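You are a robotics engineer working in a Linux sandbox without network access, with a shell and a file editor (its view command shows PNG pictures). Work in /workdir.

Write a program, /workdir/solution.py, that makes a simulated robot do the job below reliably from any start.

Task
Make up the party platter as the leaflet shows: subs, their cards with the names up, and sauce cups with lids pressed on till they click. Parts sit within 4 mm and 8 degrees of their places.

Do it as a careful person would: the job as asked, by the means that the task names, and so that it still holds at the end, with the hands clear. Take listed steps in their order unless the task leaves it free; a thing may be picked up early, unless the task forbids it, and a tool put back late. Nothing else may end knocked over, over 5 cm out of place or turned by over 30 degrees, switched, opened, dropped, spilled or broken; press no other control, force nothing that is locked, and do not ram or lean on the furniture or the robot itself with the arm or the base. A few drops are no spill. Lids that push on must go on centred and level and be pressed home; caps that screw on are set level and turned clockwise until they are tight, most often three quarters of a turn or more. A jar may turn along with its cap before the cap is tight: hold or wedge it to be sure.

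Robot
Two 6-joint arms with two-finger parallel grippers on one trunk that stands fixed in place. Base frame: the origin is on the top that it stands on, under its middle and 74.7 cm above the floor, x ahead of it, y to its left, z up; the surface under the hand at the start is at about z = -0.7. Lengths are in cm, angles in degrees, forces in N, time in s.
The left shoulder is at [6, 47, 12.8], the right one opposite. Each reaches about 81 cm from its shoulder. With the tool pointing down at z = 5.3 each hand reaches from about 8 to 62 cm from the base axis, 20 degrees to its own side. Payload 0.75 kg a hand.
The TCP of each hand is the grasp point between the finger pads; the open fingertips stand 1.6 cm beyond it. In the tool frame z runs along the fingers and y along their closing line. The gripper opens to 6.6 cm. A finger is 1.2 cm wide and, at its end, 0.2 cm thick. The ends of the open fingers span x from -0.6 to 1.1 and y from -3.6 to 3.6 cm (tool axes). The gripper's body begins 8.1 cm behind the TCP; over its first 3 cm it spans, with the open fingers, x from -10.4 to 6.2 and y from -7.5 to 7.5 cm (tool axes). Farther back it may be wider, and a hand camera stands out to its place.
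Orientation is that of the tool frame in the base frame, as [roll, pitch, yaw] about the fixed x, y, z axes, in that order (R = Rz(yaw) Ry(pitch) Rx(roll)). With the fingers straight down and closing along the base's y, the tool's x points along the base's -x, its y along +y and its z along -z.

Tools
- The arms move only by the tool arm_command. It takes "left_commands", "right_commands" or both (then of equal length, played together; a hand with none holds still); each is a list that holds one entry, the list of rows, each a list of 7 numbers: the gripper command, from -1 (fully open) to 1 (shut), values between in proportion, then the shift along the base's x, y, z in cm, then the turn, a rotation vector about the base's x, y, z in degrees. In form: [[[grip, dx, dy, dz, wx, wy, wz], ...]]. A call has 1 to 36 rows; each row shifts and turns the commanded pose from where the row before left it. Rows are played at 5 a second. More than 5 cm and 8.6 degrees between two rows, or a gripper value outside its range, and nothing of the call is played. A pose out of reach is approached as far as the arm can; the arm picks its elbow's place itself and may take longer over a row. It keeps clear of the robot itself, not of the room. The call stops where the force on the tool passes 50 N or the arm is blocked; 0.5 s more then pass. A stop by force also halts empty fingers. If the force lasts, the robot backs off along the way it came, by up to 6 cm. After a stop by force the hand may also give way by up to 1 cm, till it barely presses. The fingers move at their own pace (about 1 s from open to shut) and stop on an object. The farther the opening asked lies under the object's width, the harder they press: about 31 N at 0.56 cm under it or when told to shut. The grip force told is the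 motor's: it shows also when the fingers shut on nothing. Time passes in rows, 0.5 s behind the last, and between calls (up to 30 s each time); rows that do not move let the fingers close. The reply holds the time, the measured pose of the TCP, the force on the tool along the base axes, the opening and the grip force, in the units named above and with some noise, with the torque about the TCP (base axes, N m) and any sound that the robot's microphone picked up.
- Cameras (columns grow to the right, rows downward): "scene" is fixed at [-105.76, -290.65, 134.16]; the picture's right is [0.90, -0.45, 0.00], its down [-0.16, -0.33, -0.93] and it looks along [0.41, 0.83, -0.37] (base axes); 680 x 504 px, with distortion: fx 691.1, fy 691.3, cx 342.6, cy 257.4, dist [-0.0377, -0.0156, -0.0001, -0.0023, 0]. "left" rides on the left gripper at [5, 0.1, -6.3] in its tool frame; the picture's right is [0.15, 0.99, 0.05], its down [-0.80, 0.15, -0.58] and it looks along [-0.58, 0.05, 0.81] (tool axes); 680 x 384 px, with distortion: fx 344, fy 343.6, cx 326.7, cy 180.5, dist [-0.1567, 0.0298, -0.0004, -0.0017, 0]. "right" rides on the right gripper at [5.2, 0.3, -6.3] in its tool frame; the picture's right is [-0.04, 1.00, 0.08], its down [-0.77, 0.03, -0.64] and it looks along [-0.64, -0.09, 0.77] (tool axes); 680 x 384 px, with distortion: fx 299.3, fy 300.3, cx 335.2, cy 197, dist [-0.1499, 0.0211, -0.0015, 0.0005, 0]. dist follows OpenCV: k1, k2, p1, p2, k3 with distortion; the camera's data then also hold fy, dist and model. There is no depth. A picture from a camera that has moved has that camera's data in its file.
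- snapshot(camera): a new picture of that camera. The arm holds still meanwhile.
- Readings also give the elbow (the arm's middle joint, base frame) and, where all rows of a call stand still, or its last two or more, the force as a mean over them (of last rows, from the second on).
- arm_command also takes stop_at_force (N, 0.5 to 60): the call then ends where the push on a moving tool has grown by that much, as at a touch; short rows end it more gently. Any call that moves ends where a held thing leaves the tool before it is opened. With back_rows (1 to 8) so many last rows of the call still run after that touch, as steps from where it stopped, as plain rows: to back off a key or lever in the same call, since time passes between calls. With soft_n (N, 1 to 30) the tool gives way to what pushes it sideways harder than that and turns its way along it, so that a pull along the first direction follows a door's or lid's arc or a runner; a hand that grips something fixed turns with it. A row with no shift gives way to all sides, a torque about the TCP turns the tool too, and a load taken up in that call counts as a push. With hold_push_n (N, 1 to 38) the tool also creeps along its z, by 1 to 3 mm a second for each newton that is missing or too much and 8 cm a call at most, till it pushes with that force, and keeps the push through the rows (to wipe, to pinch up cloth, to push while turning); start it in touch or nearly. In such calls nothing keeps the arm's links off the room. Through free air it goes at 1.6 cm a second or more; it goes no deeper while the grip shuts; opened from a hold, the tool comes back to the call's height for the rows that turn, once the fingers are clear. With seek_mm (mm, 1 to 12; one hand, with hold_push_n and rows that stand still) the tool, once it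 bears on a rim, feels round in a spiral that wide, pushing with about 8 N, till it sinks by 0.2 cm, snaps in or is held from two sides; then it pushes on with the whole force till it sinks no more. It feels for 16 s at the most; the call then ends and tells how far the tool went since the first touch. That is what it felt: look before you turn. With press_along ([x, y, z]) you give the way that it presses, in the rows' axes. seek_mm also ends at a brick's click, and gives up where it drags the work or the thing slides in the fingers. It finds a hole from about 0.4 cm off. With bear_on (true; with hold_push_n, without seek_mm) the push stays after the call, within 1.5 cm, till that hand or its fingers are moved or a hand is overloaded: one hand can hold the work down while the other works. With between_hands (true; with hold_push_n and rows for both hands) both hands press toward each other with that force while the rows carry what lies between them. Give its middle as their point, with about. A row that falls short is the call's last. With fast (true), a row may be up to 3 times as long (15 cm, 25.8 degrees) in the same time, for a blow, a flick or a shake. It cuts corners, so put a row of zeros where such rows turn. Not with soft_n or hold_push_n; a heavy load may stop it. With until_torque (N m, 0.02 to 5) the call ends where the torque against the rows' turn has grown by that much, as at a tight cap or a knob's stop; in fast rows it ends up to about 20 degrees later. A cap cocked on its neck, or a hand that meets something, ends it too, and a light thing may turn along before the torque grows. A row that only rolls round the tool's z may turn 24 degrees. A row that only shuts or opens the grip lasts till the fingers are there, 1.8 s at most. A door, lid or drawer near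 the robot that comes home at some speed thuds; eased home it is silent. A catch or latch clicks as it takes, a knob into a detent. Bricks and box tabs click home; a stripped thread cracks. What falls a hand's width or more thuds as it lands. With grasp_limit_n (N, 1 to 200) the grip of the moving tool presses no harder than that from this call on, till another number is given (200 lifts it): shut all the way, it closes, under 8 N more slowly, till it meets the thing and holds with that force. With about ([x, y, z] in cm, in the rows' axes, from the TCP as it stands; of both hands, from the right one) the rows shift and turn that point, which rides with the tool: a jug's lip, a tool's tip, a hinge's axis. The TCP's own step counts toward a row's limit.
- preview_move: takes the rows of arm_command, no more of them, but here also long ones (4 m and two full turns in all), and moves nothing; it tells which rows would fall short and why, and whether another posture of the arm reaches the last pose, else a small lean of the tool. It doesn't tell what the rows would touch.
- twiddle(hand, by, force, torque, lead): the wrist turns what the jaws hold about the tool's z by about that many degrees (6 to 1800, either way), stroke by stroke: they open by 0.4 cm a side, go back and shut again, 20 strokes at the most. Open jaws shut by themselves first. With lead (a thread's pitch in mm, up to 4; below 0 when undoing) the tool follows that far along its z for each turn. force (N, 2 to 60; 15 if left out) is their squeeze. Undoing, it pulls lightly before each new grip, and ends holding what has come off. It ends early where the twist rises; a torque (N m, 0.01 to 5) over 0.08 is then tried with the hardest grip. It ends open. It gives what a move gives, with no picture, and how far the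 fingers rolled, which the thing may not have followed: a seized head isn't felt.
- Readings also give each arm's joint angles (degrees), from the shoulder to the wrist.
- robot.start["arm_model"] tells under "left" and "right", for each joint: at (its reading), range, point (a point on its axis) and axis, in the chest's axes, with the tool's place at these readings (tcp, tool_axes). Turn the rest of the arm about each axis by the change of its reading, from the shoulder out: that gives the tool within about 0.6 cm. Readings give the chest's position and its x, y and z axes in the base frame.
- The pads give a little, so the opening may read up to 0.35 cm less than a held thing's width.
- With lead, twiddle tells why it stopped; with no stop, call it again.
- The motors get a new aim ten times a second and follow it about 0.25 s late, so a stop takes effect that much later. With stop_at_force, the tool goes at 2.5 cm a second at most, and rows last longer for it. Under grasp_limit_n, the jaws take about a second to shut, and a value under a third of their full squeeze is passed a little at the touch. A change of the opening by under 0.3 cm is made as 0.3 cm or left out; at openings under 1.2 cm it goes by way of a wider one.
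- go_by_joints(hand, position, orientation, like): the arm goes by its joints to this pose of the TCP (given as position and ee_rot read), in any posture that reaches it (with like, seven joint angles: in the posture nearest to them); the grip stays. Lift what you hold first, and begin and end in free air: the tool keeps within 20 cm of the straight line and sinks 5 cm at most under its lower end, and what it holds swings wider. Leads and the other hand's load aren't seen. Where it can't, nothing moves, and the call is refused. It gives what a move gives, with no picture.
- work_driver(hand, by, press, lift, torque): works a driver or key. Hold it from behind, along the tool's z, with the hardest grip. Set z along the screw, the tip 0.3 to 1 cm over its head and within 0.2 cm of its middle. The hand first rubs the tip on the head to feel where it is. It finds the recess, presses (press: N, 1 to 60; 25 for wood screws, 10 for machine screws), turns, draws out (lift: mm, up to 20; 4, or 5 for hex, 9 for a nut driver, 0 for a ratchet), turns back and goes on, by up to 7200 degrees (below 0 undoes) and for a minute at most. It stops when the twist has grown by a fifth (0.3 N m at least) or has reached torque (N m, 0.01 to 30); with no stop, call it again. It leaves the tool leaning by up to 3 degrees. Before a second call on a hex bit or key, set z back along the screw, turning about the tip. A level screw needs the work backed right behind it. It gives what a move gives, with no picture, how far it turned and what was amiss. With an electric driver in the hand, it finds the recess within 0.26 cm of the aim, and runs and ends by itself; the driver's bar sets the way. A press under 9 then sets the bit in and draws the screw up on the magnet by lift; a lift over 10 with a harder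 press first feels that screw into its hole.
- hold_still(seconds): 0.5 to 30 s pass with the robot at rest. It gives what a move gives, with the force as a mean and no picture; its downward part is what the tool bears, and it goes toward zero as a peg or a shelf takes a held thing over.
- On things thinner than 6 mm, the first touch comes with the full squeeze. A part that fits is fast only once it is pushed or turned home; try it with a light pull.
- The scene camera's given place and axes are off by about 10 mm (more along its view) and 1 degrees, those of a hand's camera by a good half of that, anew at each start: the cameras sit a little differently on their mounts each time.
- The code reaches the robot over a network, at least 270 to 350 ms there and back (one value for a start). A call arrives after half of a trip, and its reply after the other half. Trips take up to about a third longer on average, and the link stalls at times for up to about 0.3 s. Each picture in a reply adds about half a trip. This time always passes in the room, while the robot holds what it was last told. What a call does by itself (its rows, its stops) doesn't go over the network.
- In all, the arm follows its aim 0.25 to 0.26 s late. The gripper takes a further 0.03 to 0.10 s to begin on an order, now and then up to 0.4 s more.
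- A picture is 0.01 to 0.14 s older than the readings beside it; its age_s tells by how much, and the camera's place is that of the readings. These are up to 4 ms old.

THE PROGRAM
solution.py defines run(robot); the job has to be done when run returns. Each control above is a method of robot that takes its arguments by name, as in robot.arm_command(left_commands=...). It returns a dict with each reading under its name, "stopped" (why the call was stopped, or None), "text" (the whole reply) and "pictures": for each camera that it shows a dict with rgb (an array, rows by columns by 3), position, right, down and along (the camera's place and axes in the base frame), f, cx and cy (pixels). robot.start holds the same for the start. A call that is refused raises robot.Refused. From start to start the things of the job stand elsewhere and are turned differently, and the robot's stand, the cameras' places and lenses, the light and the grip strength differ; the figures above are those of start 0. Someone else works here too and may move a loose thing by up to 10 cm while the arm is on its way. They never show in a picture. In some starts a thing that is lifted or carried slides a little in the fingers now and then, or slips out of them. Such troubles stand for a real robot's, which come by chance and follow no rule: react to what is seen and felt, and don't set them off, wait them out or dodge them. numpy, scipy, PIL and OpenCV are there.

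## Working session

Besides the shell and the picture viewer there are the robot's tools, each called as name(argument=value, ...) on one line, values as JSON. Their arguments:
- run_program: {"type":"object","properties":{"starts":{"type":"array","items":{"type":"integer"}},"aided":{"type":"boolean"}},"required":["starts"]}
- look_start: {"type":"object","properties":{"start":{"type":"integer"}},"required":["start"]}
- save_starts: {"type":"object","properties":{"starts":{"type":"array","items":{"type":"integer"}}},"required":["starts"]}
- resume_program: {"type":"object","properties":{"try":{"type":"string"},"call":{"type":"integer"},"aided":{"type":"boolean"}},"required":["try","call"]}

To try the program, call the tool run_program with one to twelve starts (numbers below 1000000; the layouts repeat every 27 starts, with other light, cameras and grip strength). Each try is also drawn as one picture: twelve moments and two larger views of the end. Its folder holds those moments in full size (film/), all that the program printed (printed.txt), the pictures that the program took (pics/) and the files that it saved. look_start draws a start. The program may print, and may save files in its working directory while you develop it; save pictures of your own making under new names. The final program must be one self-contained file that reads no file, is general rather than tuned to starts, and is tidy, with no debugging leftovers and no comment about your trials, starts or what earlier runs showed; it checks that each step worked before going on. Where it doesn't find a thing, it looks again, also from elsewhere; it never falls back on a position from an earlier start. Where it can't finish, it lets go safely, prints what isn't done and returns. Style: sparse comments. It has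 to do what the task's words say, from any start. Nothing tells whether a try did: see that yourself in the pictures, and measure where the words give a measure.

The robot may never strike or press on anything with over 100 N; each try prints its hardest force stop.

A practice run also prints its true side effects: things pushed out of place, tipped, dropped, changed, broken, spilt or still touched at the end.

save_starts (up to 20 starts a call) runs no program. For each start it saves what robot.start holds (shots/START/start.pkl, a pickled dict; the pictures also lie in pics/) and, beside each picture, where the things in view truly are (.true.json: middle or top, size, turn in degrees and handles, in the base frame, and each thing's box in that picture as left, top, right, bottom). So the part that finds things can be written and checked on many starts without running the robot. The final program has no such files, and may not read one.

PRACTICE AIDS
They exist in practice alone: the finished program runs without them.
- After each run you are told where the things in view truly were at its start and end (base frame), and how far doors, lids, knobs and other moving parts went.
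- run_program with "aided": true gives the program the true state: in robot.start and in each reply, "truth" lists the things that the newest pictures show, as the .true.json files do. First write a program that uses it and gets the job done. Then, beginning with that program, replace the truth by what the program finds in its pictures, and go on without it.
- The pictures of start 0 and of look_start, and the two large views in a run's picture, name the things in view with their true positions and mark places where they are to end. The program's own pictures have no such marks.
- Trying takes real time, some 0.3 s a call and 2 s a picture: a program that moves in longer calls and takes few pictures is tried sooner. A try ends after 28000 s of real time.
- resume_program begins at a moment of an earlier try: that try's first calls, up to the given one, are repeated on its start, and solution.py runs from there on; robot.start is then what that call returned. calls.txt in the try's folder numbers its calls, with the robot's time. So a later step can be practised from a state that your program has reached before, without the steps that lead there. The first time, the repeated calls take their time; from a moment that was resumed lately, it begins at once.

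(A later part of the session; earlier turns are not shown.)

```bash
cd /workdir && cat src/i_job.py
```

```text
# ---------------------------------------------------------------- the job

class Place:
    """Where a part belongs, in the platter's frame. A lid's place follows its cup's."""

    def __init__(self, kind, flavour, point, scale, under=None):
        self.kind, self.flavour, self.scale, self.under, self.part = kind, flavour, scale, under, None
        self.depth = (kind.HALF[2] if under else Platter.DEPTH) * scale
        self.bed = pose(np.multiply(point, scale) + (kind.HALF[2] * scale - self.depth) * UP)

    def __str__(self):
        return f"lid of the {self.under}" if self.under else f"{self.flavour} {self.kind.__name__.lower()}"

    @property
    def T(self):
        if not self.under:
            return self.bed
        cup = self.under.part
        return pose((*cup.seat[:2, 3], self.under.bed[2, 3] + cup.half[2]))

    def holds(self, seat, slack=0.0):
        foot = (self.depth / 2 - self.kind.HALF[2] * self.scale) * UP
        off = apply(seat, foot) - apply(self.T, foot)
        turned = abs(wrap(bearing(seat[:3, 0]), 180)) if issubclass(self.kind, Coloured) else 0
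        near = np.hypot(*off[:2]) < self.kind.LEEWAY + slack and abs(off[2]) < 0.45 + slack
        return near and max(turned, angle_between(seat[:3, 2], UP)) < 7 + 10 * slack


class Job(Hands):
    def __init__(self, robot):
        super().__init__(robot)
        self.steps = []

    def prepare(self):
        self.get_bearings()
        self.take_stock()
        (columns, sauces), scale = self.read_leaflet(), self.platter.scale
        subs = [[Place(Sub, f, point, scale) for point in Platter.POCKETS[columns.index(f)]] for f in FLAVOURS]
        cards = [Place(Card, f, Platter.SLOTS[columns.index(f)], scale) for f in FLAVOURS]
        cups = [Place(Cup, f, Platter.WELLS[sauces.index(f)], scale) for f in SAUCES]
        self.steps = subs + [cards] + [[cup] for cup in cups] + [[Place(Lid, None, (0, 0, 0), scale, cup)] for cup in cups]

    def best_leg(self, place):
        spare = [p for p in self.parts if isinstance(p, place.kind) and p.flavour == place.flavour and p.seat is None]
        if not spare:
            raise Failure(f"no {place} was found")
        return min((self.route(part, self.platter.T @ place.T) for part in spare), key=lambda leg: leg.cost)

    def seated(self, part, place, views, slack=0.0):
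        """Whether the views show the part in the place; if so it counts as put there."""
        platter = self.platter_in(views)
        if platter is None or not self.confirm(part, views) or not place.holds(inv(platter) @ part.T, slack):
            return False
        place.part, part.seat = part, inv(platter) @ part.T
        self.move_platter(platter)
        return True

    def make_leg(self, leg, place):
        arm, part, before = leg.arm, leg.part, leg.part.T

        def dislike(Ts):
            return 3 * (Ts[:, :3, 1] @ (before @ leg.grasp)[:3, 1]) ** 2 + 6 * part.end_on((Ts @ arm.mount)[:, :3, 3])

        side_view = self.look_at(part.at, 15, dislike, arm)
        if not self.confirm(part, [side_view]):
            return self.find_again(part)
        on_platter = not place.under and self.platter.solid().distance(part.at) < 3
        if on_platter and self.seated(part, place, [side_view], 0.01 * len(self.failed_at)):
            return
        if isinstance(part, Round):
            part.T = pose(part.at, before)
        leg = self.route(part, self.platter.T @ place.T)
        if leg.cost > 200:
            raise Mishap(f"there is no way to take the {part}")
        arm, leg.arm.asked = leg.arm, part.opening
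        self.park(self.other(arm))
        self.pick(arm, part, leg.grasp, side_view)
        if leg.stop is None:
            arm = self.hand_over(arm, self.platter.T @ place.T)
        elif not leg.last:
            return self.set_aside(arm, leg.stop)
        self.deliver(arm, place)

    def deliver(self, arm, place):
        part, arm.clicked = arm.load, False
        (self.slot_in if isinstance(part, Card) else self.set_in)(arm, place)
        if place.under:
            if not self.press(arm, part):
                raise Mishap(f"the {place} didn't click")
            place.part, part.seat = part, place.T
        else:
            part.T = self.turned_like(part, self.platter.T @ place.T)
            if not self.seated(part, place, [arm.look(), self.other(arm).look()]):
                raise Mishap(f"the {part} doesn't sit right")

    def let_go(self, arm):
        """Sets down whatever the hand holds, as nearly upright as it can."""
        if arm.holding:
            part, options = arm.load, []
            righting = turn_between(part.T[:3, 2], UP) if isinstance(part, Round) else part.turn_onto(UP)
            spots = np.array([pose(spot) for spot in self.free_spots(part)])
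            for share, yaw in itertools.product((1, 0.8, 0.6, 0.4, 0.2, 0), range(0, 360, 30)):
                R = rot_z(yaw) @ turn(share * righting)
                height = -((part.solid().corners() - part.at) @ R[2]).min()
                Ts = spots @ pose(height * UP, R @ part.T[:3, :3]) @ inv(arm.hold)
                options += zip(self.strain(arm, Ts, part) + (1 - share) * np.linalg.norm(righting) / 3, Ts)
            cost, T = min(options, key=lambda option: option[0])
            if cost < 60:
                self.park(self.other(arm))
                self.travel(arm, shifted(T, 1.5 * UP))
                self.lower(arm, T)
        if arm.load:
            self.release(arm)
        elif arm.asked == 0:
            arm.jaws(min(arm.width + 2.5, OPEN))

    def advance(self, place):
        for arm in self.arms:
            if part := arm.load:
                arm.jaws(0, part.SQUEEZE)
            if part and not arm.holding:
                arm.load, part.SQUEEZE = None, max(part.SQUEEZE, 5.2)
                if not self.other(arm).load:
                    self.find_again(part)
            elif not isinstance(part, Card):
                self.let_go(arm)
        for arm in self.arms:
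            if arm.load:
                goal = self.platter.T @ place.T
                return self.deliver(arm if self.way_to_put(arm, goal)[1] < 15 else self.hand_over(arm, goal), place)
        self.make_leg(self.best_leg(place), place)

    def fill(self, place):
        for _ in range(12):
            try:
                self.advance(place)
            except Mishap as mishap:
                print(f"Trying again: {mishap}")
                self.failed_at += [arm.T for arm in self.arms]
            if place.part:
                return self.failed_at.clear()
        raise Failure(f"the {place} couldn't be put in place")

    def order_cost(self, places):
        """What it costs to fill the places in this order, each part then being in the way of the later ones."""
        cost = 0
        for k, place in enumerate(places):
            self.reserved = [p.kind(self.platter.T @ p.T, p.scale).solid() for p in places[:k]]
            cost += min(self.best_leg(place).cost, 200)
        self.reserved = []
        return cost

    def work(self):
        for step in self.steps:
            while empty := [place for place in step if not place.part]:
                self.fill(min(itertools.permutations(empty), key=self.order_cost)[0])

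    def review(self):
        """Looks the full platter over and puts right what has shifted. Gives the lids that don't show."""
        views, doubtful = [self.look_at(self.platter.T[:3, 3], 24, None, arm) for arm in self.arms], []
        for place in sum(self.steps, []):
            part = place.part
            closer = (self.look_at(part.at, distance) for distance in (15, 19))
            for view in itertools.chain(best_views(views, part.at, 2), closer):
                part.T = self.platter.T @ part.seat
                if isinstance(part, Cup) or self.seated(part, place, [view], 0.2):
                    break
            else:
                if place.under:
                    doubtful.append(place)
                else:
                    place.part = part.seat = None
                    self.fill(place)
        return doubtful

    def withdraw(self):
        for arm, step in itertools.product(self.arms * 2, (self.let_go, self.park)):
            with suppress(Mishap):
                step(arm)


def run(robot):
    job = Job(robot)
    try:
        job.prepare()
        job.work()
        for place in job.review():
            print(f"The {place} clicked, but doesn't show in its place.")
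    except (Failure, Mishap) as trouble:
        print(f"Stopping: {trouble}")
    job.withdraw()
    undone = [str(place) for place in sum(job.steps, []) if not place.part] if job.steps else ["everything"]
    print("Not done: " + ", ".join(undone) if undone else "The platter is made up.")
```

```bash
cd /workdir && cat src/g_survey.py src/f_plan.py
```

```text
# ---------------------------------------------------------------- getting to know the table

class Survey(Planner):
    """Looks the table over, calibrates both arms on the platter and finds the parts."""

    WANTED = [(Sub, f, 2) for f in FLAVOURS] + [(Card, f, 1) for f in FLAVOURS] + [(Cup, None, 4), (Lid, None, 4)]
    ROUND = ((-5, 18, 21, -35, -25), (0, 27, 24, -65, -15), (0, 42, 22, -50, -12), (0, 44, 22, 0, -8), (22, 44, 22, 0, -8),
             (24, 28, 23, 0, -22), (12, 15, 21, 0, -28), (42, 15, 21, 0, -28), (72, 15, 21, 0, -28), (95, 22, 22, 0, -22),
             (72, 28, 23, 0, -22), (48, 28, 23, 0, -22), (45, 42, 22, 0, -12), (70, 40, 22, 0, -12))
    ANGLES = ((0, 25, 0, 26), (-45, 20, -10, 21), (-85, 0, 15, 24), (-10, -8, 20, 27),
              (15, 0, -20, 20), (50, 15, 10, 25), (90, -5, -15, 21), (130, -15, -10, 24))

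    def __init__(self, robot):
        super().__init__(robot)
        self.views, self.sights, self.fingers = [], [], {name: [] for name in HANDS}

    def look_from(self, arm, T):
        with suppress(Blocked):
            arm.follow(arm.arc(arm.T, T))
        self.views.append(arm.look())
        return self.views[-1]

    def swing_back(self, arm):
        with suppress(Blocked):
            arm.follow(arm.arc(arm.T, arm.spot(*self.PARK)))

    def adjust(self):
        calibrate(self.arms, self.platter, self.sights, self.fingers)
        for view in self.views:
            self.arms[HANDS.index(view.hand)].locate(view)

    def count(self, arm):
        return sum(view.hand == arm.name for view, _, _ in self.sights)

    def sight(self, arm, view):
        fit = self.platter.lock(view, self.platter.T, tries=4) if self.count(arm) else self.platter.search(view)
        if fit.hits > 100 and fit.share > 0.85:
            if not self.sights:
                self.platter.T = pose(fit.T[:3, 3], rot_z(bearing(fit.T[:3, 0])))
            fit.T = inv(view.T) @ fit.T
            self.sights.append((view, fit, self.platter.scale))
            self.adjust()

    def study_platter(self, arm):
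        earlier = [view for view in self.views if view.hand == arm.name]
        for farther in (0, 4):
            for yaw, pitch, roll, distance in self.ANGLES:
                centre = self.platter.T[:3, 3]
                R = downward(bearing(centre - arm.kin.shoulder) - arm.side * yaw, pitch, -arm.side * roll)
                T = arm.drawn_in(arm.aimed_at(centre, distance + farther, R), 2.5)
                T[0, 3], T[2, 3] = min(T[0, 3], 42), max(T[2, 3], 14)
                if arm.reaches(T):
                    self.sight(arm, self.look_from(arm, T))
            if self.count(arm) >= 5:
                break
        else:
            raise Failure(f"the {arm.name} hand can't make out the platter")
        for view in earlier:
            if view.sees(apply(self.platter.T, Platter.HOLLOWS.points)).mean() > 0.3:
                self.sight(arm, view)
        x, y, _ = self.platter.T[:3, 3]
        self.look_from(arm, arm.drawn_in(pose((min(x + 4, 44), y + arm.side * 5, 20), downward(0, 22)), 2))
        self.swing_back(arm)

    def get_bearings(self):
        for arm in self.arms:
            arm.glide(arm.drawn_in(shifted(arm.T, max(24 - arm.T[2, 3], 0) * UP)))
            for arm.asked, out in ((2.5, 30), (4.5, 26), (OPEN, 22)):
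                self.look_from(arm, arm.spot(5, out, 22, 0, -20))
            self.fingers[arm.name] = measure_mount(arm, self.views[-3:])
        self.adjust()
        for arm in self.arms:
            for spot in self.ROUND:
                self.look_from(arm, arm.spot(*spot))
            if arm is self.arms[0]:
                self.swing_back(arm)
        self.platter.T = black_oblong(self.views, self.platter.scale, self.platter.T[2, 3])
        for arm in self.arms[::-1]:
            self.study_platter(arm)
        self.leaflet = Leaflet(self.views, self.platter)
        self.fixtures = self.robot_solids() + [self.leaflet.solid()]
        self.board = find_board(self.views, self.platter, self.leaflet)

    def on_table(self, point):
        near = min(np.hypot(*(point - arm.kin.shoulder)[:2]) for arm in self.arms) < 76
        return near and point[0] > -8 and not self.leaflet.hides(point)

    def search(self, kind, flavour, views, within=lambda point: True, height=0.0):
        """Finds on the table, or lying anyhow on something of about that height."""
        return kind.search(views, self.platter.scale, self.platter.table + height,
                           lambda point: self.on_table(point) and within(point), flavour, height > 0)

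    def look_round(self, variant):
        """New pictures of the whole table."""
        views = []
        for arm in self.arms:
            self.park(self.other(arm))
            for swing, out, z, yaw, pitch in self.ROUND:
                T = arm.spot(swing + 5 * variant, out + 3 * (-1) ** variant, z, yaw + 20 * (-1) ** variant, pitch)
                if self.strain(arm, T[None])[0] < 6:
                    with suppress(Blocked):
                        self.travel(arm, T)
                    views.append(arm.look())
        return views

    def count_parts(self):
        found = distinct([part for kind, flavour, _ in self.WANTED for part in self.search(kind, flavour, self.views)])
        self.parts = sum(([part for part in found if isinstance(part, kind) and part.flavour == flavour][:number]
                          for kind, flavour, number in self.WANTED), [])
        self.rack = {part: part.share_of_rack() for part in self.parts if isinstance(part, Card)}
        if cups := [part for part in self.parts if isinstance(part, Cup)]:
            for cup, sauce in zip(cups, name_by_colour([cup.colour for cup in cups], SAUCES)):
                cup.flavour = sauce
        return len(self.parts) == sum(number for _, _, number in self.WANTED)

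    def take_stock(self):
        for variant in (1, 2, 3):
            if self.count_parts() or variant == 3:
                break
            self.views += self.look_round(variant)

    def look_at(self, point, distance, dislike=None, arm=None):
        """A picture of the place, by the given arm or else by the one that gets there best."""
        arm = arm or min(self.arms, key=lambda a: np.linalg.norm(point - a.kin.shoulder))
        if not self.other(arm).load:
            self.park(self.other(arm))
        arm.asked = OPEN
        with suppress(Blocked):
            self.travel(arm, self.vantage(arm, point, distance, dislike))
        return arm.look()

    def read_leaflet(self):
        plan = self.leaflet.read_plan(self.views)
        for distance, arm in itertools.product((22, 30), self.arms[::-1]):
            if not plan:
                view = self.look_at(self.leaflet.plan_at()[:3, 3], distance, lambda Ts: 4 * Ts[:, 0, 0], arm)
                plan = self.leaflet.read_plan([view])
        if not plan:
            raise Failure("the leaflet can't be read")
        return plan

    def visible(self, view, part=None):
        solids = [other.solid() for other in self.parts if other is not part and not isinstance(other, Lid)]
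        if part:
            rays = np.linspace(part.solid().corners(), view.T[:3, 3], 30)
            solids = [solid for solid in solids if solid.distance(rays[1:]).min() < 0]
        return view.without([solid.corners() for solid in solids] + self.arms[view.hand == HANDS[0]].hulls())

    def unsunk(self, model, T):
        """The model without the edges that lie down in the platter."""
        platter = self.platter.solid()
        return lambda view, eye: [(edges[platter.distance(apply(T, edges.points)) > 0.1], *rest)
                                  for edges, *rest in model(view, eye)]

    def confirm(self, part, views):
        """Whether the part shows about where it is thought to be; if so its pose is brought up to date."""
        fit, views = Fit(part.T), [self.visible(view, part) for view in views]
        for T, reaches in itertools.product(part.sways(), ((22, 14, 9, 6, 5), (9, 6, 5))):
            fit = max(fit, fit_edges(views, self.unsunk(part.model, T), T, part.PLAY, reaches), key=lambda f: f.merit)
            if fit.least_share > 0.85:
                break
        right_way_up = part.seat is not None or part.flipped(views, fit.T) < 0.5
        if good := fit.least_share > 0.6 and fit.hits > 20 and right_way_up:
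            part.T, part.fit = fit.T, fit
        return good

    def pick_out(self, part, views, radius, heights=(0,)):
        """Takes the part to be the first of its sort, that near to where it was, which isn't known as another."""
        old = part.at[:2].copy()
        alike = [other for other in self.parts if other is not part and (isinstance(part, Round) or str(other) == str(part))]
        finds = [self.search(type(part), part.flavour, views, lambda p: np.hypot(*(p[:2] - old)) < radius, z) for z in heights]
        for find in distinct(sum(finds, [])):
            known = any(np.linalg.norm(find.mark - other.mark) < (3 if type(other) is type(part) else 0.35) for other in alike)
            if not known and not (isinstance(part, Cup) and np.linalg.norm(find.colour - part.colour) > 0.2):
                part.T, part.fit, part.seat = find.T, find.fit, None
                return True
        return False

    def find_again(self, part):
        point, views, anywhere = np.r_[part.at[:2], self.platter.table + 2], [], (0, 1, 2.8, 4.6)

        def dislike(Ts):
            cameras = Ts @ np.mean([arm.mount for arm in self.arms], 0)
            return 9 * (Ts[:, 2, 3] < 12) + 9 * (unit(cameras[:, :3, 3] - point)[:, 2] < 0.78) + sum(
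                0.5 * Ts[:, :3, 0] @ view.tool[:3, 0] + 4 * np.exp(-np.sum((cameras - view.T)[:, :2, 3] ** 2, 1) / 100)
                for view in views)

        for distance, heights in ((20, ()), (22, (0,)), (25, (0,)), (28, anywhere), (34, (0,)), (34, anywhere)):
            views.append(self.look_at(point, distance, dislike))
            if self.pick_out(part, views, distance, heights):
                break
        else:
            if not any(self.pick_out(part, views + self.look_round(variant), 200, anywhere) for variant in (0, 1)):
                raise Failure(f"the {part} is nowhere to be seen")
        for card in self.rack if part in self.rack else ():
            if card.seat is None and self.pick_out(card, views, 15) and card.T[2, 2] > 0.9:
                self.rack[card] = card.share_of_rack()

    def platter_in(self, views):
        """The platter's pose as the first view has it, if it shows where expected. Ties the other views to that."""
        platter, clear, play = self.platter, [self.visible(view) for view in views], (0.7, 0.7, 0.1, 0.3, 0.3, 1.5)
        starts = [fit_edges(clear, model, platter.T, play, (24, 16, 10)).T for model in (platter.outline, platter.with_foot)]
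        T = max((fit_edges(clear, platter.with_foot, platter.T, play, (8, 6, 5), start) for start in [platter.T] + starts),
                key=lambda fit: fit.merit).T
        fits = [fit_edges([view], platter.with_foot, T, (0.1, 0.1, 0.05, 0.2, 0.2, 0.3), (6, 4, 3)) for view in clear]
        if sum(fit.hits - 0.55 * fit.tried for fit in fits) < 8:
            return None
        poses = [fit.T if fit.share > 0.6 else T for fit in fits]
        for view, seen in zip(views[1:], poses[1:]):
            view.T = poses[0] @ inv(seen) @ view.T
        return poses[0]

    def move_platter(self, T):
        self.platter.T = pose((*T[:2, 3], self.platter.T[2, 3]), rot_z(bearing(T[:3, 0])))
        for part in self.parts:
            if part.seat is not None:
                part.T = self.platter.T @ part.seat

    def find_platter_again(self):
        arms = [arm for arm in self.arms if not arm.load]
        self.platter.loads = [type(part)(part.seat, part.scale).solid() for part in self.parts if part.seat is not None]
        for distance, way, arm in itertools.product((25, 31), (0, 70, -70), arms):
            view = self.look_at(self.platter.T[:3, 3], distance, lambda Ts: Ts[:, :3, 0] @ heading(way), arm)
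            old = self.platter.T
            for guess in (lambda: old, lambda: self.platter.lock(view, old).T, lambda: self.platter.search(view).T):
                self.move_platter(guess())
                if (T := self.platter_in([view])) is not None:
                    return self.move_platter(T)
            self.move_platter(old)
        raise Failure("the platter can't be found again")


# ---------------------------------------------------------------- planning

class Failure(Exception):
    pass


def gaps(points, radii, solids):
    """For each set of spheres and each solid, the least distance between them, up to 6."""
    found = np.full((len(points), len(solids)), 6.0)
    low, high = points - radii[:, None] - 6, points + radii[:, None] + 6
    lowest, highest = low.min(1), high.max(1)
    for k, solid in enumerate(solids):
        extent = np.abs(solid.T[:3, :3]) @ solid.half
        near = np.all((lowest < solid.T[:3, 3] + extent) & (highest > solid.T[:3, 3] - extent), 1)
        if near.any():
            found[near, k] = np.minimum((solid.distance(points[near]) - radii).min(1), 6)
    return found


def backed(T, by):
    return T @ pose(-by * UP)


class Leg:
    """One pick and put. Without a stop, the part is handed to the other arm."""

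    COST = 4.0

    def __init__(self, cost, part, arm, grasp, stop, last):
        self.cost, self.part, self.arm, self.grasp, self.stop, self.last = cost, part, arm, grasp, stop, last


class Planner:
    """Knows what stands where, and finds grasps, ways and places to look from."""

    PARK = (-4, 22, 22, 0, -20)

    def __init__(self, robot):
        self.arms = [Arm(robot, name) for name in HANDS]
        self.platter = Platter(pose((0, 0, 1.2)), 0.96)
        self.parts, self.fixtures, self.rack, self.board = [], [], {}, None
        self.failed_at, self.reserved = [], []

    def other(self, arm):
        return self.arms[arm is self.arms[0]]

    def robot_solids(self):
        return [Solid(pose(), (5.5, 5.5, 5), 5.5), Solid(pose(), (3.5, 3.5, 70), 3.5)] + [
            Solid(pose(arm.kin.shoulder * [1, 1, 0]), half, rounding)
            for arm in self.arms for half, rounding in (((10.5, 11, 0.1), 0), ((8, 8, 15), 8))]

    def fences(self):
        """The room's walls may stand anywhere beyond the things."""
        far = np.array([part.at for part in self.parts] + [(64, 53, 0), (64, -56, 0)])
        return [Solid(pose(way * ((far @ way).max() + 60)), (50, 50, 90) + 99 * np.abs(np.cross(way, UP)))
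                for way in map(heading, (0, 90, -90))]

    def obstacles(self, but=None):
        loose = [part.solid() for part in self.parts if part is not but and all(part is not arm.load for arm in self.arms)]
        return [*loose, self.platter.solid(), *self.fixtures, *self.rack.values(), *self.reserved, *self.fences()]

    def strain(self, arm, Ts, part=None, width=None, margin=0.0):
        """How awkward each pose of the hand is; infinite where it can't be had."""
        cost = np.full(len(Ts), np.inf)
        ok = Ts[:, 2, 2] < -0.55
        for probe in (Ts, shifted(Ts, 2.5 * UP)):
            if ok.any():
                ok[ok] = arm.reaches(probe[ok], 0.45, 4.5)
        if ok.any():
            Ts = Ts[ok]
            tight = sum(~arm.reaches(probe, slack, spare) for probe in (Ts, shifted(Ts, 3 * UP), backed(Ts, 5))
                        for slack, spare in ((0.9, 10), (0.6, 7)))
            points, radii = arm.spheres(Ts, width, loaded=part is None)
            room = np.c_[gaps(points, radii, self.obstacles(part)),
                         (points[..., 2] - radii)[:, radii > 1].min(1) - self.platter.table] - margin
            room = np.c_[room, arm.off_base(Ts, width) - margin / 2]
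            lean = np.degrees(np.arccos(np.clip(-Ts[:, 2, 2], -1, 1)))
            cost[ok] = 3 * tight + (lean / 32) ** 2 + 5 * np.minimum(Ts[:, 2, 0], 0) ** 2 + (arm.motor(Ts)[:, 5] / 220) ** 2 \
                + np.exp((np.linalg.norm(arm.kin.wrist(Ts), axis=1) - 60) / 1.5) \
                + np.where(room < -0.6, np.inf, 2 * np.exp(-np.maximum(room, -1) / 0.35)).sum(1) \
                + sum(1.5 * np.exp(-np.sum(((Ts - T) / [0.3, 0.3, 0.3, 10]) ** 2, (1, 2))) for T in self.failed_at)
        return cost

    def grip_costs(self, part, poses, width, seating=False):
        """By pose of the part, arm, grasp and turn that leaves the part looking alike."""
        Ts = np.array(poses)[:, None, None] @ part.turns() @ part.grasps()[:, None]
        stages = np.array(part.leading_in(Ts, part.grasps()[:, None]) if seating else [Ts])
        return np.stack([self.strain(arm, stages.reshape(-1, 4, 4), part, width).reshape(stages.shape[:4]).mean(0)
                         for arm in self.arms], 1)

    def free_spots(self, part):
        spots = level_grid((9, 50), (-42, 42.1), self.platter.table, 1.5).reshape(-1, 3)
        room = np.min([solid.distance(spots * [1, 1, 0] + solid.T[2, 3] * UP * (solid.T[2, 3] < 6))
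                       for solid in self.obstacles(part) + [self.board]], 0) - np.hypot(*part.half[:2])
        chosen = []
        for k in np.argsort(np.abs(spots[:, 1]) / 3 - np.minimum(room, 3)):
            if room[k] > 0.5 and len(chosen) < 12 and all(
                    np.linalg.norm(spots[k] - spot) > 4 + abs(spot[1]) / 6 for spot in chosen):
                chosen.append(spots[k])
        return chosen

    def stops(self, part):
        """Poses in which the part can be set down on its way."""
        if isinstance(part, Card):
            return []
        chosen = self.free_spots(part)
        if isinstance(part, Round):
            return [pose(spot + part.half[2] * UP) for spot in chosen]
        lying = [pose(part.half[2] * UP, rot_z(yaw)) for yaw in range(0, 180, 22)]
        on_end = [pose(part.half[0] * UP, rot_z(yaw) @ rot_y(90)) for yaw in range(0, 360, 30)]
        over_wells = [self.platter.T @ pose(np.multiply(well, part.scale)) @ lying[0] for well in Platter.WELLS]
        return [shifted(T, spot) for spot in chosen for T in lying + on_end * int(part.T[2, 2] < 0.8)] + [
            T for T in over_wells if all(other.solid().distance(T[:3, 3]) > 4.3 * part.scale for other in self.parts)]

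    def route(self, part, goal):
        """The first leg of the best way to bring the part to the goal."""
        here = self.grip_costs(part, [part.T], part.opening)[0]
        first, stops = here.min(2) + part.LIFTING, [goal]
        there = self.grip_costs(part, stops, part.opening - 0.6, True).min(3) + part.SEATING
        if (first + there).min() > Leg.COST + 1 and (more := self.stops(part)):
            stops += more
            there = np.r_[there, self.grip_costs(part, more, part.opening).min(3)]
        to_go = np.r_[0, np.full(len(stops) - 1, np.inf)]
        for _ in range(3):
            onward = (there + to_go[:, None, None]).min(0)
            to_go[1:] = Leg.COST + (there + onward).min((1, 2))[1:]
        totals = first + there + to_go[:, None, None]
        if isinstance(part, Card):
            totals = np.r_[totals, [first + Card.GIVING + Leg.COST + (there[0] + Card.TAKING).min(1)[::-1, None]]]
            stops.append(None)
        stop, arm, grasp = np.unravel_index(totals.argmin(), totals.shape)
        return Leg(totals.min(), part, self.arms[arm], part.turns()[here[arm, grasp].argmin()] @ part.grasps()[grasp],
                   stops[stop], stop == 0)

    def raised(self, arm, T, level):
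        points, radii = arm.spheres(T[None])
        return arm.drawn_in(shifted(T, max(level - (points[0, :, 2] - radii).min(), 0) * UP), 0.7)

    def travel(self, arm, T):
        """Goes up, over the things and down."""
        d = difference(T, arm.T)
        if np.hypot(*d[:2]) < 2.5 and np.linalg.norm(d[3:]) < 14:
            return arm.glide(T, 1.0)
        solids = self.obstacles() + self.other(arm).solids()
        tops = [part.solid().corners()[:, 2].max() for part in self.parts
                if part.seat is None and part is not arm.load and not isinstance(part, Card)]
        level, ways = max(tops + [self.platter.table + 3.5]) + 2.0, []
        for higher, inward in ((0, 0), (2.5, 0), (5.5, 0), (2.5, 7), (5.5, 7), (9, 0), (5.5, 14), (9, 14), (5.5, -8), (9, 22)):
            A, B = (self.raised(arm, end, level + higher) for end in (arm.T, T))
            probes = np.array([A] + arm.arc(A, B, inward, 3))
            room = np.minimum(gaps(*arm.spheres(probes), solids).min(1), arm.off_base(probes) + 1)
            risk = np.sum(np.maximum(2 - room, 0) ** 3) / 2 + 2 * np.sum(~arm.reaches(probes, 0.3, 3.0))
            ways.append((risk + 0.1 * len(ways), [A] + arm.arc(A, B, inward)))
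            if ways[-1][0] < 0.1 * len(ways):
                break
        over = min(ways, key=lambda way: way[0])[1]
        ends = [[arm.drawn_in(P, 0.5) for P in arm.line(end, pose([*end[:2, 3], top[2, 3]], end), 2.0)]
                for end, top in ((arm.T, over[0]), (T, over[-1]))]
        path = [P for P in ends[0] + list(over) + ends[1][::-1] if np.linalg.norm(difference(P, T)) > 0.5]
        arm.follow(path + [moved(path[-1], share * difference(T, path[-1])) for share in (0.5, 0.8, 0.94, 1)])

    def vantage(self, arm, point, distance, dislike=None, margin=2.0):
        """A pose from which the hand's camera shows the point. dislike gives further costs of poses."""
        ahead = bearing(point - arm.kin.shoulder)
        options = np.array(list(itertools.product((1, 1.35, 1.8, 2.3), (1.6, -0.6), range(-160, 161, 20), range(-45, 55, 14))))
        Ts = np.array([arm.aimed_at(point, distance * farther, downward(ahead + yaw, pitch), x) for farther, x, yaw, pitch in options])
        cost = self.strain(arm, Ts, margin=margin) / 3 + 3 * options[:, 0] + 0.8 * (options[:, 1] < 0)
        cost += np.exp(5 - 1.3 * gaps(*arm.spheres(Ts), self.other(arm).solids()).min(1))
        Ts, cost = Ts[cost < 40], cost[cost < 40]
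        if not len(Ts):
            return arm.spot(*self.PARK)
        return Ts[np.argmin(cost + np.abs(arm.motor(Ts) - arm.q).max(1) / 300 + (dislike(Ts) if dislike else 0))]

    def park(self, arm):
        if np.linalg.norm(difference(arm.T, arm.spot(*self.PARK))) > 8:
            self.travel(arm, arm.spot(*self.PARK))
```

```bash
cd /workdir && cat src/x_harness.py; cat dev/exp_grip.py; cat dev/sum.sh; cat dev/gr.py; sed -n 1,250p src/e_parts.py
```

```text
import pickle, time, sys, os, traceback
class Spy:
    def __init__(s, robot):
        s.robot, s.start, s.n, s.last, s.time = robot, robot.start, 0, [], 0
        s.log, s.rows, s.seen = open('log.txt', 'w', 1), [], []
    def __getattr__(s, n):
        if n == 'Refused': return s.robot.Refused
        def f(**k):
            r = getattr(s.robot, n)(**k); s.n += 1
            s.rows += sum((b[0] for a, b in k.items() if 'commands' in a), [])
            if r.get('truth') and n == 'snapshot': s.last = r['truth']; s.seen = s.seen[-30:] + [s.last]
            s.time = r.get('time_s') or s.time
            heard = r['text'].partition('heard:')[2].partition('\n')[0]
            if r['stopped'] or heard or 'out of reach' in r['text']: print(s.n, '  !!' if r['stopped'] or 'snap' not in heard else '  ', r['stopped'], heard, 'out of reach' in r['text'] or '')
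            print(s.n, n, {a: (len(b[0]), round(b[0][0][0], 2)) if 'commands' in a else b for a, b in k.items()}, r['stopped'], ' | '.join(l for l in r['text'].split('\n') if not l.startswith(('chest', 'left_elbow', 'right_elbow'))), file=s.log)
            return r
        return f

class Pk(pickle.Pickler):
    def persistent_id(s, o):
        if isinstance(o, Spy): return 'spy'
        if isinstance(o, type) and globals().get(o.__name__) is o and o.__module__ == Spy.__module__: return o.__name__
class Unpk(pickle.Unpickler):
    def persistent_load(s, n): return s.spy if n == 'spy' else globals()[n]

def instrument(spy, job):
    spy.job = job; os.makedirs('ov', exist_ok=True); os.makedirs('ck', exist_ok=True)
    rec, moves = open('rec.pkl', 'wb'), open('moves.pkl', 'wb')
    def truth(p, T):
        kind = type(p).__name__.lower(); tp = [t for t in spy.last if 'platter' in t['name']]
        if tp and not hasattr(job, 'gauge'): job.gauge = job.platter.solid().T[:3, 3] - tp[0]['centre']
        g = getattr(job, 'gauge', 0)
        t = min((t for t in spy.last if t['name'].endswith(kind) and (kind == 'platter' or t['name'].startswith(p.flavour or ''))), key=lambda t: np.linalg.norm(t['centre'] - T[:3, 3]), default=None)
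        if not t or np.linalg.norm(t['centre'] - T[:3, 3]) > 4 and kind == 'lid': return ''
        return f"| err {T[:3, 3] - g - t['centre']} yaw {wrap(bearing(T[:3, 0]) - t['yaw'], 180) * (not isinstance(p, Round)):.0f} tilt {angle_between(T[:3, 2], UP):.0f}/{t['tilt']}"
    look0 = Arm.look
    def look(a):
        v = look0(a); v.n = spy.n; return v
    Arm.look = look
    fit0, last = fit_edges, []
    def fe(views, model, T, *a, **k):
        f = fit0(views, model, T, *a, **k); last.append((views, model, T, f)); del last[:-40]; return f
    globals()['fit_edges'] = fe
    def fitlog(name):
        f0 = getattr(Job, name)
        def f(s, *a, **k):
            last.clear()
            try: return f0(s, *a, **k)
            finally:
                for views, model, _, fit in (last[-len(a[0]):] if name == 'platter_in' else [max(last, key=lambda l: l[3].merit + 1e3 * (l[3].T is getattr(a[0], 'load', a[0]).T))] if last else []):
                    T = last[0][2]; p = job.platter if name == 'platter_in' else getattr(a[0], 'load', a[0])
                    print(spy.n, '   ', name, p if isinstance(p, Part) else '', views[0].hand[0], len(last), fit.hits, round(fit.share, 2), difference(fit.T, T), truth(p, fit.T @ pose(-0.89 * p.scale * UP) if p is job.platter else fit.T))
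                    for v in views:
                        im = np.ascontiguousarray(v.rgb[..., ::-1])
                        for TT, col in ((T, (255, 0, 255)), (fit.T, (255, 255, 0))):
                            for e, *_ in model(v, apply(inv(TT), v.T[:3, 3])):
                                P = apply(TT, e.points)
                                for q in v.project(P)[v.sees(P)]: cv2.circle(im, tuple(np.round(q * 8).astype(int)), 9, col, -1, cv2.LINE_AA, 3)
                        cv2.imwrite(f'ov/{v.n:04d}_{name}.jpg', im)
                    Pk(rec).dump(dict(name=name, n=spy.n, part=p, T0=T, fit=fit, truth=spy.last, gauge=getattr(job, 'gauge', 0), platter=job.platter, parts=job.parts,
                                      views=[{k: (cv2.imencode('.png', x)[1] if k == 'free' else x) for k, x in v.__dict__.items() if k not in ('layers', 'grey', 'rgb')} for v in views])); rec.flush()
        setattr(Job, name, f)
    for name in FITS: fitlog(name)
    def say(name, fmt):
        f0 = getattr(job, name)
        def f(s, *a, **k):
            t = fmt(*a, **k)
            if t is not None: print(spy.n, name, t)
            return f0(*a, **k)
        setattr(Job, name, f)
    def leg(l, place, *_):
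        keep = job.views, job.sights; job.views = job.sights = []
        with open(f'ck/{spy.n}.pkl', 'wb') as o: Pk(o).dump((job, job.steps, spy.n))
        job.views, job.sights = keep
        return f'== {place} {l.arm.name} cost {l.cost:.1f} last {l.last} at {l.part.at} lean {angle_between((l.part.T @ l.grasp)[:3, 2], -UP):.0f} t {spy.time}'
    say('make_leg', leg)
    for name in ('find_again', 'find_platter_again', 'hand_over', 'look_round', 'set_aside'): say(name, lambda *a, **k: '')
    say('release', lambda a: f'w {a.width}')
    follow0 = Arm.follow
    def follow(a, path, rest=1, free=True, push=0.0, **k):
        q0, aim0, spy.rows = a.q, a.aim, []
        try: follow0(a, path, rest, free, push, **k)
        finally: pickle.dump(dict(n=spy.n, hand=a.name, q0=q0, aim0=aim0, want=a.motor(np.array(path)), q=a.q, aim=a.aim, rows=spy.rows, free=free, push=push, play=a.play.copy(), force=a.force, stopped=a.reply['stopped'] or 'out of reach' in a.reply['text'], load=a.load and type(a.load).__name__), moves); moves.flush()
        d = difference(a.T, path[-1])
        if not free or np.linalg.norm(d[:3]) > 0.7: print(spy.n, '      move' + ' OFF' * free, len(path), d, 'F', a.force.round(), push or '')
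    Arm.follow = follow

def final(spy, job):
    seen = {}
    for t in sum(spy.seen, []):
        seen = {k: o for k, o in seen.items() if o['name'] != t['name'] or np.linalg.norm(np.subtract(o['centre'], t['centre'])) > 3}
        seen[t['name'], tuple(t['centre'])] = t
    tp = [t for t in seen.values() if 'platter' in t['name']][0]; P = inv(pose(tp['centre'], rot_z(tp['yaw']))); out = []
    for place in sum(job.steps, []):
        bed = (place.under or place).bed[:3, 3]; nm = place.kind.__name__.lower()
        t = min((t for t in seen.values() if t['name'].endswith(nm) and t['name'].startswith(place.flavour or '')), key=lambda t: np.linalg.norm(apply(P, t['centre']) - bed), default=None)
        out.append(t and f"{nm[:2]}{np.linalg.norm((apply(P, t['centre']) - bed)[:2]) * 10:.1f}" + (f"/t{t['tilt']}" if t['tilt'] > 3 else ''))
    print('FINAL', *out)

FITS = ('confirm', 'check_hold', 'platter_in')
run0 = run
def run(robot):
    np.set_printoptions(precision=2, suppress=True, linewidth=200)
    real = sys.stdout; sys.stdout = open('out.txt', 'w', 1); spy = Spy(robot); t0 = time.time()
    prepare0, review0 = Job.prepare, Job.review
    def prepare(job):
        if not RESUME:
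            pickle.dump(robot.start, open('start.pkl', 'wb')); prepare0(job)
            print('scale', round(job.platter.scale, 3), len(job.parts), 'parts')
        instrument(spy, job)
        if 'EXP' in globals(): EXP(job, spy); raise Failure('experiment over')
    def review(job):
        print(spy.n, 'review'); spy.seen = []
        return review0(job)
    def resumed(job, robot):
        u = Unpk(open(RESUME, 'rb')); u.spy = spy; old, steps, spy.n = u.load(); job.__dict__.update(old.__dict__, steps=steps, reserved=[])
    Job.prepare, Job.review = prepare, review
    if RESUME: Job.__init__ = resumed
    try:
        run0(spy)
        print('DONE', spy.n, spy.time, round(time.time() - t0), round(time.process_time()))
        print(open('out.txt').read().split('\n')[-3][:70], file=real)
        if spy.last: final(spy, spy.job)
    except Exception as e:
        traceback.print_exc(file=sys.stdout); print('FAILED', repr(e), file=real)

def EXP(job, spy):
    def close_on(self, arm, part, grasp, side_view):
        arm.settle(backed(part.T @ grasp, part.STANDOFF), 0.15, 1)
        self.confirm(part, [arm.look(), side_view])
        arm.glide(part.T @ grasp, 0.5, free=False, rest=2)
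        for limit in (4.0, 200):
            out = []
            for k in range(5):
                arm.jaws(2 * part.half[1] + 0.1 - 0.31 * k, limit)
                f = arm.reply[arm.name + '_grip_force']; w = arm.width
                arm.send([np.zeros(6)] * 3)
                out.append(f"{arm.asked:.2f}:{w}/{f},{arm.width}/{arm.reply[arm.name + '_grip_force']}")
                if f > (3.6 if limit < 9 else 3): break
            print('GRIP', limit, round(2 * part.half[1], 2), *out)
            arm.jaws(OPEN)
        arm.glide(backed(arm.T, 5), 1)
        raise Mishap('x')
    Job.close_on = close_on
    for step in job.steps[:3]:
        with suppress(Mishap): job.advance(step[0])
#!/bin/bash
cd /workdir/runs
for d in $(ls -d $1* | sort -V); do echo "## $d $(grep -c OFF $d/out.txt) off; $(grep -E '^scale|^DONE' $d/out.txt | tr '\n' ' ')"; awk '/^[0-9]+ /{n=$1} /^Trying/{sub(/Trying again: (the )?/,""); print n, $0; next} /find_|look_round|!!|FINAL|Error|Stopping|clicked, but/{print}' $d/out.txt | cut -c1-${2:-150} | uniq -f1 | head -${3:-8} | tr '\n' ';'; echo; done
import sys,re,glob
for d in sorted(sum((glob.glob(f'/workdir/runs/{p}_start*') for p in sys.argv[1:]),[])):
    L=[l for l in open(d+'/log.txt') if 'arm_command' in l]; s=re.search(r'scale ([\d.]+)',open(d+'/out.txt').read()); s=float(s[1]) if s else 1; out=[]
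    for i,l in enumerate(L):
        m=re.search(r"'(left|right)_commands'.*'grasp_limit_n': ([\d.]+)",l[:120])
        if m and float(m[2]) not in (4.5,200):
            g=lambda l,k: float(re.search(m[1]+'_'+k+r': ([-\d.]+)',l)[1])
            w=[g(x,'gripper_width') for x in L[i:i+3]]
            if w[0]>2.5: out.append(f"{1-w[0]/5.3/s:.2f}({g(l,'grip_force')},{g(L[i+1],'grip_force')}){'*'*(m[2]!='4.0')}"[1:])
    print(d[14:],s,*out)


# ---------------------------------------------------------------- the parts

# Typical chromas: red less green and green less blue, over the brightest of the three.
FLAVOURS = {"ham": (0.6, 0.03), "turkey": (-0.16, -0.3), "veggie": (-0.36, 0.37)}
SAUCES = {"marinara": (0.52, 0.06), "garlic": (0.04, 0.1), "pesto": (-0.09, 0.44), "honey mustard": (0.17, 0.43)}


def tinted(rgb, flavour):
    """How much of a flavour's colour (red, blue, green) there is; over 158 counts as that colour."""
    r, g, b = np.moveaxis(rgb, -1, 0)
    if flavour == "ham":
        tint, low, high = np.minimum(r - 2 * g + b, 1.2 * (r - b)), 0.02, 0.58
    elif flavour == "turkey":
        tint, low, high = np.minimum(b - r, 3 * (b - g)), -0.2, 0.44
    else:
        tint, low, high = np.minimum(g - r, 2 * (g - b)), -0.15, 0.33
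    return np.clip((tint / (np.maximum(np.maximum(r, g), b) + 20) - low) / (high - low), 0, 1) * 255


def leafy(rgb):
    return 160 + 300 * (rgb[..., 1] - rgb[..., 0]) / (rgb[..., 0] + rgb[..., 1] + 20)


def lettuce(rgb):
    return 128 + 400 * (3 * rgb[..., 1] - rgb.sum(-1)) / (rgb.sum(-1) + 30)


def pale(rgb):
    return 16 * np.sqrt(np.minimum(rgb[..., 1], rgb[..., 2]))


def whitest(rgb):
    tone = rgb.min(2)
    return 700 * (tone / np.percentile(tone, 99) - 0.55)


def chroma(rgb):
    return -np.diff(rgb, axis=-1) / (rgb.max(-1, keepdims=True) + 20)


def name_by_colour(colours, palette):
    """Gives each of the chromas a different name from the palette."""
    cost = np.sum((np.array(colours)[:, None] - np.array(list(palette.values()))) ** 2, 2)
    return [list(palette)[k] for k in linear_sum_assignment(cost)[1]]


def best_views(views, point, count):
    """The views that show the place round a point largest and most nearly whole."""
    ring = Edges.circle(point, 3.0, 8).points
    worth = [v.sees(ring).mean() ** 3 * v.f[0] * (v.T[2, 3] - point[2]) ** 0.5
             / np.linalg.norm(v.T[:3, 3] - point) ** 1.5 if v.T[2, 3] > point[2] else 0 for v in views]
    return [views[k] for k in np.argsort(worth)[::-1][:count] if worth[k] >= 0.15 * max(worth)]


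class Solid:
    """A box, to keep the hands off, with its upright edges rounded."""

    def __init__(self, T, half, rounding=0.0):
        self.T, self.half, self.rounding = T, np.array(half, float), rounding

    def corners(self):
        out = Edges.circle((0, 0, 0), 1, 16).points @ rot_z(11.25)
        ring = np.sign(out) * (self.half - self.rounding) + out * self.rounding * 1.02
        return apply(self.T, np.r_[ring + self.half[2] * UP, ring - self.half[2] * UP])

    def distance(self, points):
        q = np.abs(apply(inv(self.T), points)) - self.half
        x, y, z = q[..., 0] + self.rounding, q[..., 1] + self.rounding, q[..., 2]
        side = np.hypot(np.maximum(x, 0), np.maximum(y, 0)) + np.minimum(np.maximum(x, y), 0) - self.rounding
        return np.hypot(np.maximum(side, 0), np.maximum(z, 0)) + np.minimum(np.maximum(side, z), 0)


def pinch(point, R, depth):
    """The tool's pose that has the point between its pads, that far beyond the TCP."""
    return pose(point, R) @ pose((-TIP[0], 0, -depth))


class Part:
    """Its frame lies in its middle, z up as it is to stand. Sizes are for scale 1."""

    LEEWAY = 0.3
    # Extra cost of each grasp for taking the part, and for seating it.
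    LIFTING = SEATING = 0.0

    def __init__(self, T, scale, flavour=None):
        self.T, self.scale, self.flavour = T, scale, flavour
        self.half = np.array(self.HALF) * scale
        self.fit = Fit(T)
        self.seat = None

    def __str__(self):
        return f"{self.flavour or 'sauce'} {type(self).__name__.lower()}"

    @property
    def at(self):
        return self.T[:3, 3]

    @property
    def mark(self):
        """The middle of what the part is recognised by."""
        return self.at

    @property
    def opening(self):
        return min(2 * self.half[1] + 2.0, OPEN)

    def solid(self):
        return Solid(self.T, self.half)

    def sways(self):
        return [self.T]

    def flipped(self, views, T):
        """From -1 to 1: how far the views speak for top and bottom being the other way round than at this pose."""
        return 0.0

    def end_on(self, eyes):
        """From 0 to 1: how little of the part shows from each of these places."""
        return 0.0

    def leading_in(self, Ts, grasps):
        """The poses that the hand goes through to seat the part, for each pose that it ends in."""
        return [Ts]

    def turn_onto(self, direction):
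        """The least turn that lays one of the part's axes along the direction."""
        axes = np.r_[self.T[:3, :3].T, -self.T[:3, :3].T]
        return turn_between(axes[(axes @ direction).argmax()], direction)

    def model_in_grip(self, axis, width):
        return self.model

    def turns(self):
        return np.array([pose(R=rot_z(yaw)) for yaw in range(0, 360, self.ALIKE)])


class Coloured(Part):
    """A part that is found by its flavour's colour."""

    ALIKE = 180

    @classmethod
    def search(cls, views, scale, table, within, flavour, fallen):
        seeds, found = [], []
        for view in views:
            mask = cv2.morphologyEx((view.layer(tinted, flavour) > 158) * view.free, cv2.MORPH_OPEN, np.ones((3, 3)))
            _, _, stats, centres = cv2.connectedComponentsWithStats(mask)
            points = view.on_level(centres, table + 4.5 * scale)
            ranges = np.linalg.norm(points - view.T[:3, 3], axis=1)
            areas = stats[:, 4] * (ranges / view.f[0]) ** 2
            seeds += [(r / min(a, 12), p, view) for p, r, a in zip(points[1:], ranges[1:], areas[1:])
                      if 1.5 < a < 160 and r < 60 and within(p)]
        tried = []
        for _, point, view in sorted(seeds, key=lambda seed: seed[0]):
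            ray = unit(point - view.T[:3, 3])
            if any(np.linalg.norm(point - p) < 2 for p in tried) or any(
                    np.linalg.norm(np.cross(ray, part.at - point)) < 3.4 for part in found if part.fit.share > 0.75):
                continue
            tried.append(point)
            part = cls(pose(point), scale, flavour)
            if part.home_in(best_views(views, point, 5), table) > 0.55 and within(part.at):
                found.append(part)
        return found

    def end_on(self, eyes):
        return (unit(eyes - self.at) @ self.T[:3, 0]) ** 4

    def agreement(self, views, Ts):
        """How well colour is there, and is missing, where the part at each of the poses would have it so."""
        points, normals, coloured = self.patches()
        P, N = placed(Ts, points * self.scale), normals @ np.swapaxes(Ts[:, :3, :3], 1, 2)
        there, count = 0, 1e-3
        for view in views:
            tint, seen = view.probe(view.layer(tinted, self.flavour), P)
            weight = seen * np.clip(N @ unit(view.T[:3, 3] - self.at) - 0.1, 0, 0.5)
            there, count = there + weight * np.clip((tint - 120) / 60, 0, 1), count + weight
        explained = there[:, coloured].sum(1)
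        contrast = explained / count[:, coloured].sum(1) - there[:, ~coloured].sum(1) / count[:, ~coloured].sum(1)
        return np.maximum(contrast - 0.3, 0) * explained ** 0.4

    def home_in(self, views, table):
        steps = np.array(list(itertools.product(np.arange(-3, 3.1, 1.0), repeat=2)))
        closer = np.array([nudge((x, y, 0, 0, 0, 18 * a)) for x, y, a in itertools.product((-0.3, 0, 0.3), repeat=3)])
        guesses = []
        for rests in self.rests():
            Ts = np.array([pose((*(self.at[:2] + step), table + z), R) for z, R in rests for step in steps])
            for _ in range(3):
                scores = self.agreement(views, Ts)
                T = Ts[scores.argmax()]
                Ts = pose(T[:3, 3]) @ closer @ pose(R=T)
            guesses.append((scores.max(), T))
        least = max(0.3, 0.7 * max(score for score, _ in guesses))
        self.choose(views, [fit_edges(views, self.model, T, self.LOOSE, self.REACHES) for score, T in guesses if score > least])
        if self.fit.share > 0.4:
            self.tell_face(views)
        return self.fit.share * (self.fit.hits > 30)

    def choose(self, views, fits):
        if fits:
            scores = self.agreement(views, np.array([fit.T for fit in fits]))
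            worth = [fit.hits ** 0.3 * fit.share * score * (1 + 0.1 * max(fit.T[2, 2], 0) ** 8)
                     * (1 - 0.3 * self.flipped(views, fit.T)) for fit, score in zip(fits, scores)]
            self.fit = fits[np.argmax(worth)]
            self.T = self.fit.T

    def tell_face(self, views):
        self.choose(views, [fit_edges(views, self.model, T, (0.5, 0.5, 0.5, 3, 4, 4), (6, 4, 4)) for T in self.faces()])


def loaf(count):
    """Evenly spaced points round a sub's cross-section, and their normals."""
    a = np.linspace(0, 2 * np.pi, 800)
    rim = np.c_[0 * a, np.cos(a), np.sin(a)]
    rim = np.sign(rim) * np.abs(rim) ** (2 / np.where(rim[:, 2:] > 0, 2.8, 3.8)) * [0, 2.7, 2.6]
    length = np.r_[0, np.cumsum(np.linalg.norm(np.diff(rim, axis=0), axis=1))]
    points = np.array([np.interp(np.arange(count) * length[-1] / count, length, r) for r in rim.T]).T
    return points, unit(np.cross(np.roll(points, -1, 0) - np.roll(points, 1, 0), (1, 0, 0)))


class Sub(Coloured):
    HALF, BAND = (4.2, 2.65, 2.55), 1.96
    LOOSE, REACHES = (1, 1, 1, 8, 12, 15), (13, 9, 6, 4)
    SQUEEZE, STANDOFF, BROADSIDE, PLAY = 4.0, 5.0, 3, (0.6, 0.6, 0.6, 8, 5, 5)
    LIFTING, SEATING = np.repeat([0, 1.5], 80), np.repeat([0, np.inf], 80)
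    SECTION, NORMALS = loaf(144)
    WRAPPED = (SECTION[:, 2] > 0) | (np.abs(SECTION[:, 1]) > 1.8)

    def solid(self):
        return Solid(self.T @ pose(R=rot_y(90)), self.half[::-1], 1.5 * self.scale)

    def grasps(self):
        return np.array([pinch((0, 0, 0), rot_x(roll) @ downward(0, pitch), 0.6 if roll % 90 else 1.1)
                         for roll in (0, 90, 22, -22) for pitch in range(-180, 180, 9)])

    def rests(self):
        lying = [[(self.half[2] + z, rot_z(yaw) @ rot_x(roll)) for z in (0, 1.2) for yaw in range(first, first + 90, 18)]
                 for first in (0, 90) for roll in (0, 180)]
        return lying + [[(self.half[0] + z, rot_z(yaw) @ rot_y(90)) for z in (0, 1.2) for yaw in range(0, 360, 45)]]

    def faces(self):
        if abs(self.T[2, 0]) > 0.7:
            return [self.T @ pose(R=rot_x(roll)) for roll in range(0, 360, 30)]
        level = rot_z(bearing(self.T[:3, 0])) @ rot_y(-np.degrees(np.arcsin(self.T[2, 0])))
        return [pose(self.at, level @ rot_x(roll + lean)) for roll in range(0, 360, 90) for lean in (0, 25, -25)]

    def patches(self):
        along = np.repeat([-3.8, -2.6, -1.4, 0, 1.4, 2.6, 3.8], 12)
        return (np.tile(self.SECTION[::12], (7, 1)) + along[:, None] * [1, 0, 0], np.tile(self.NORMALS[::12], (7, 1)),
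```

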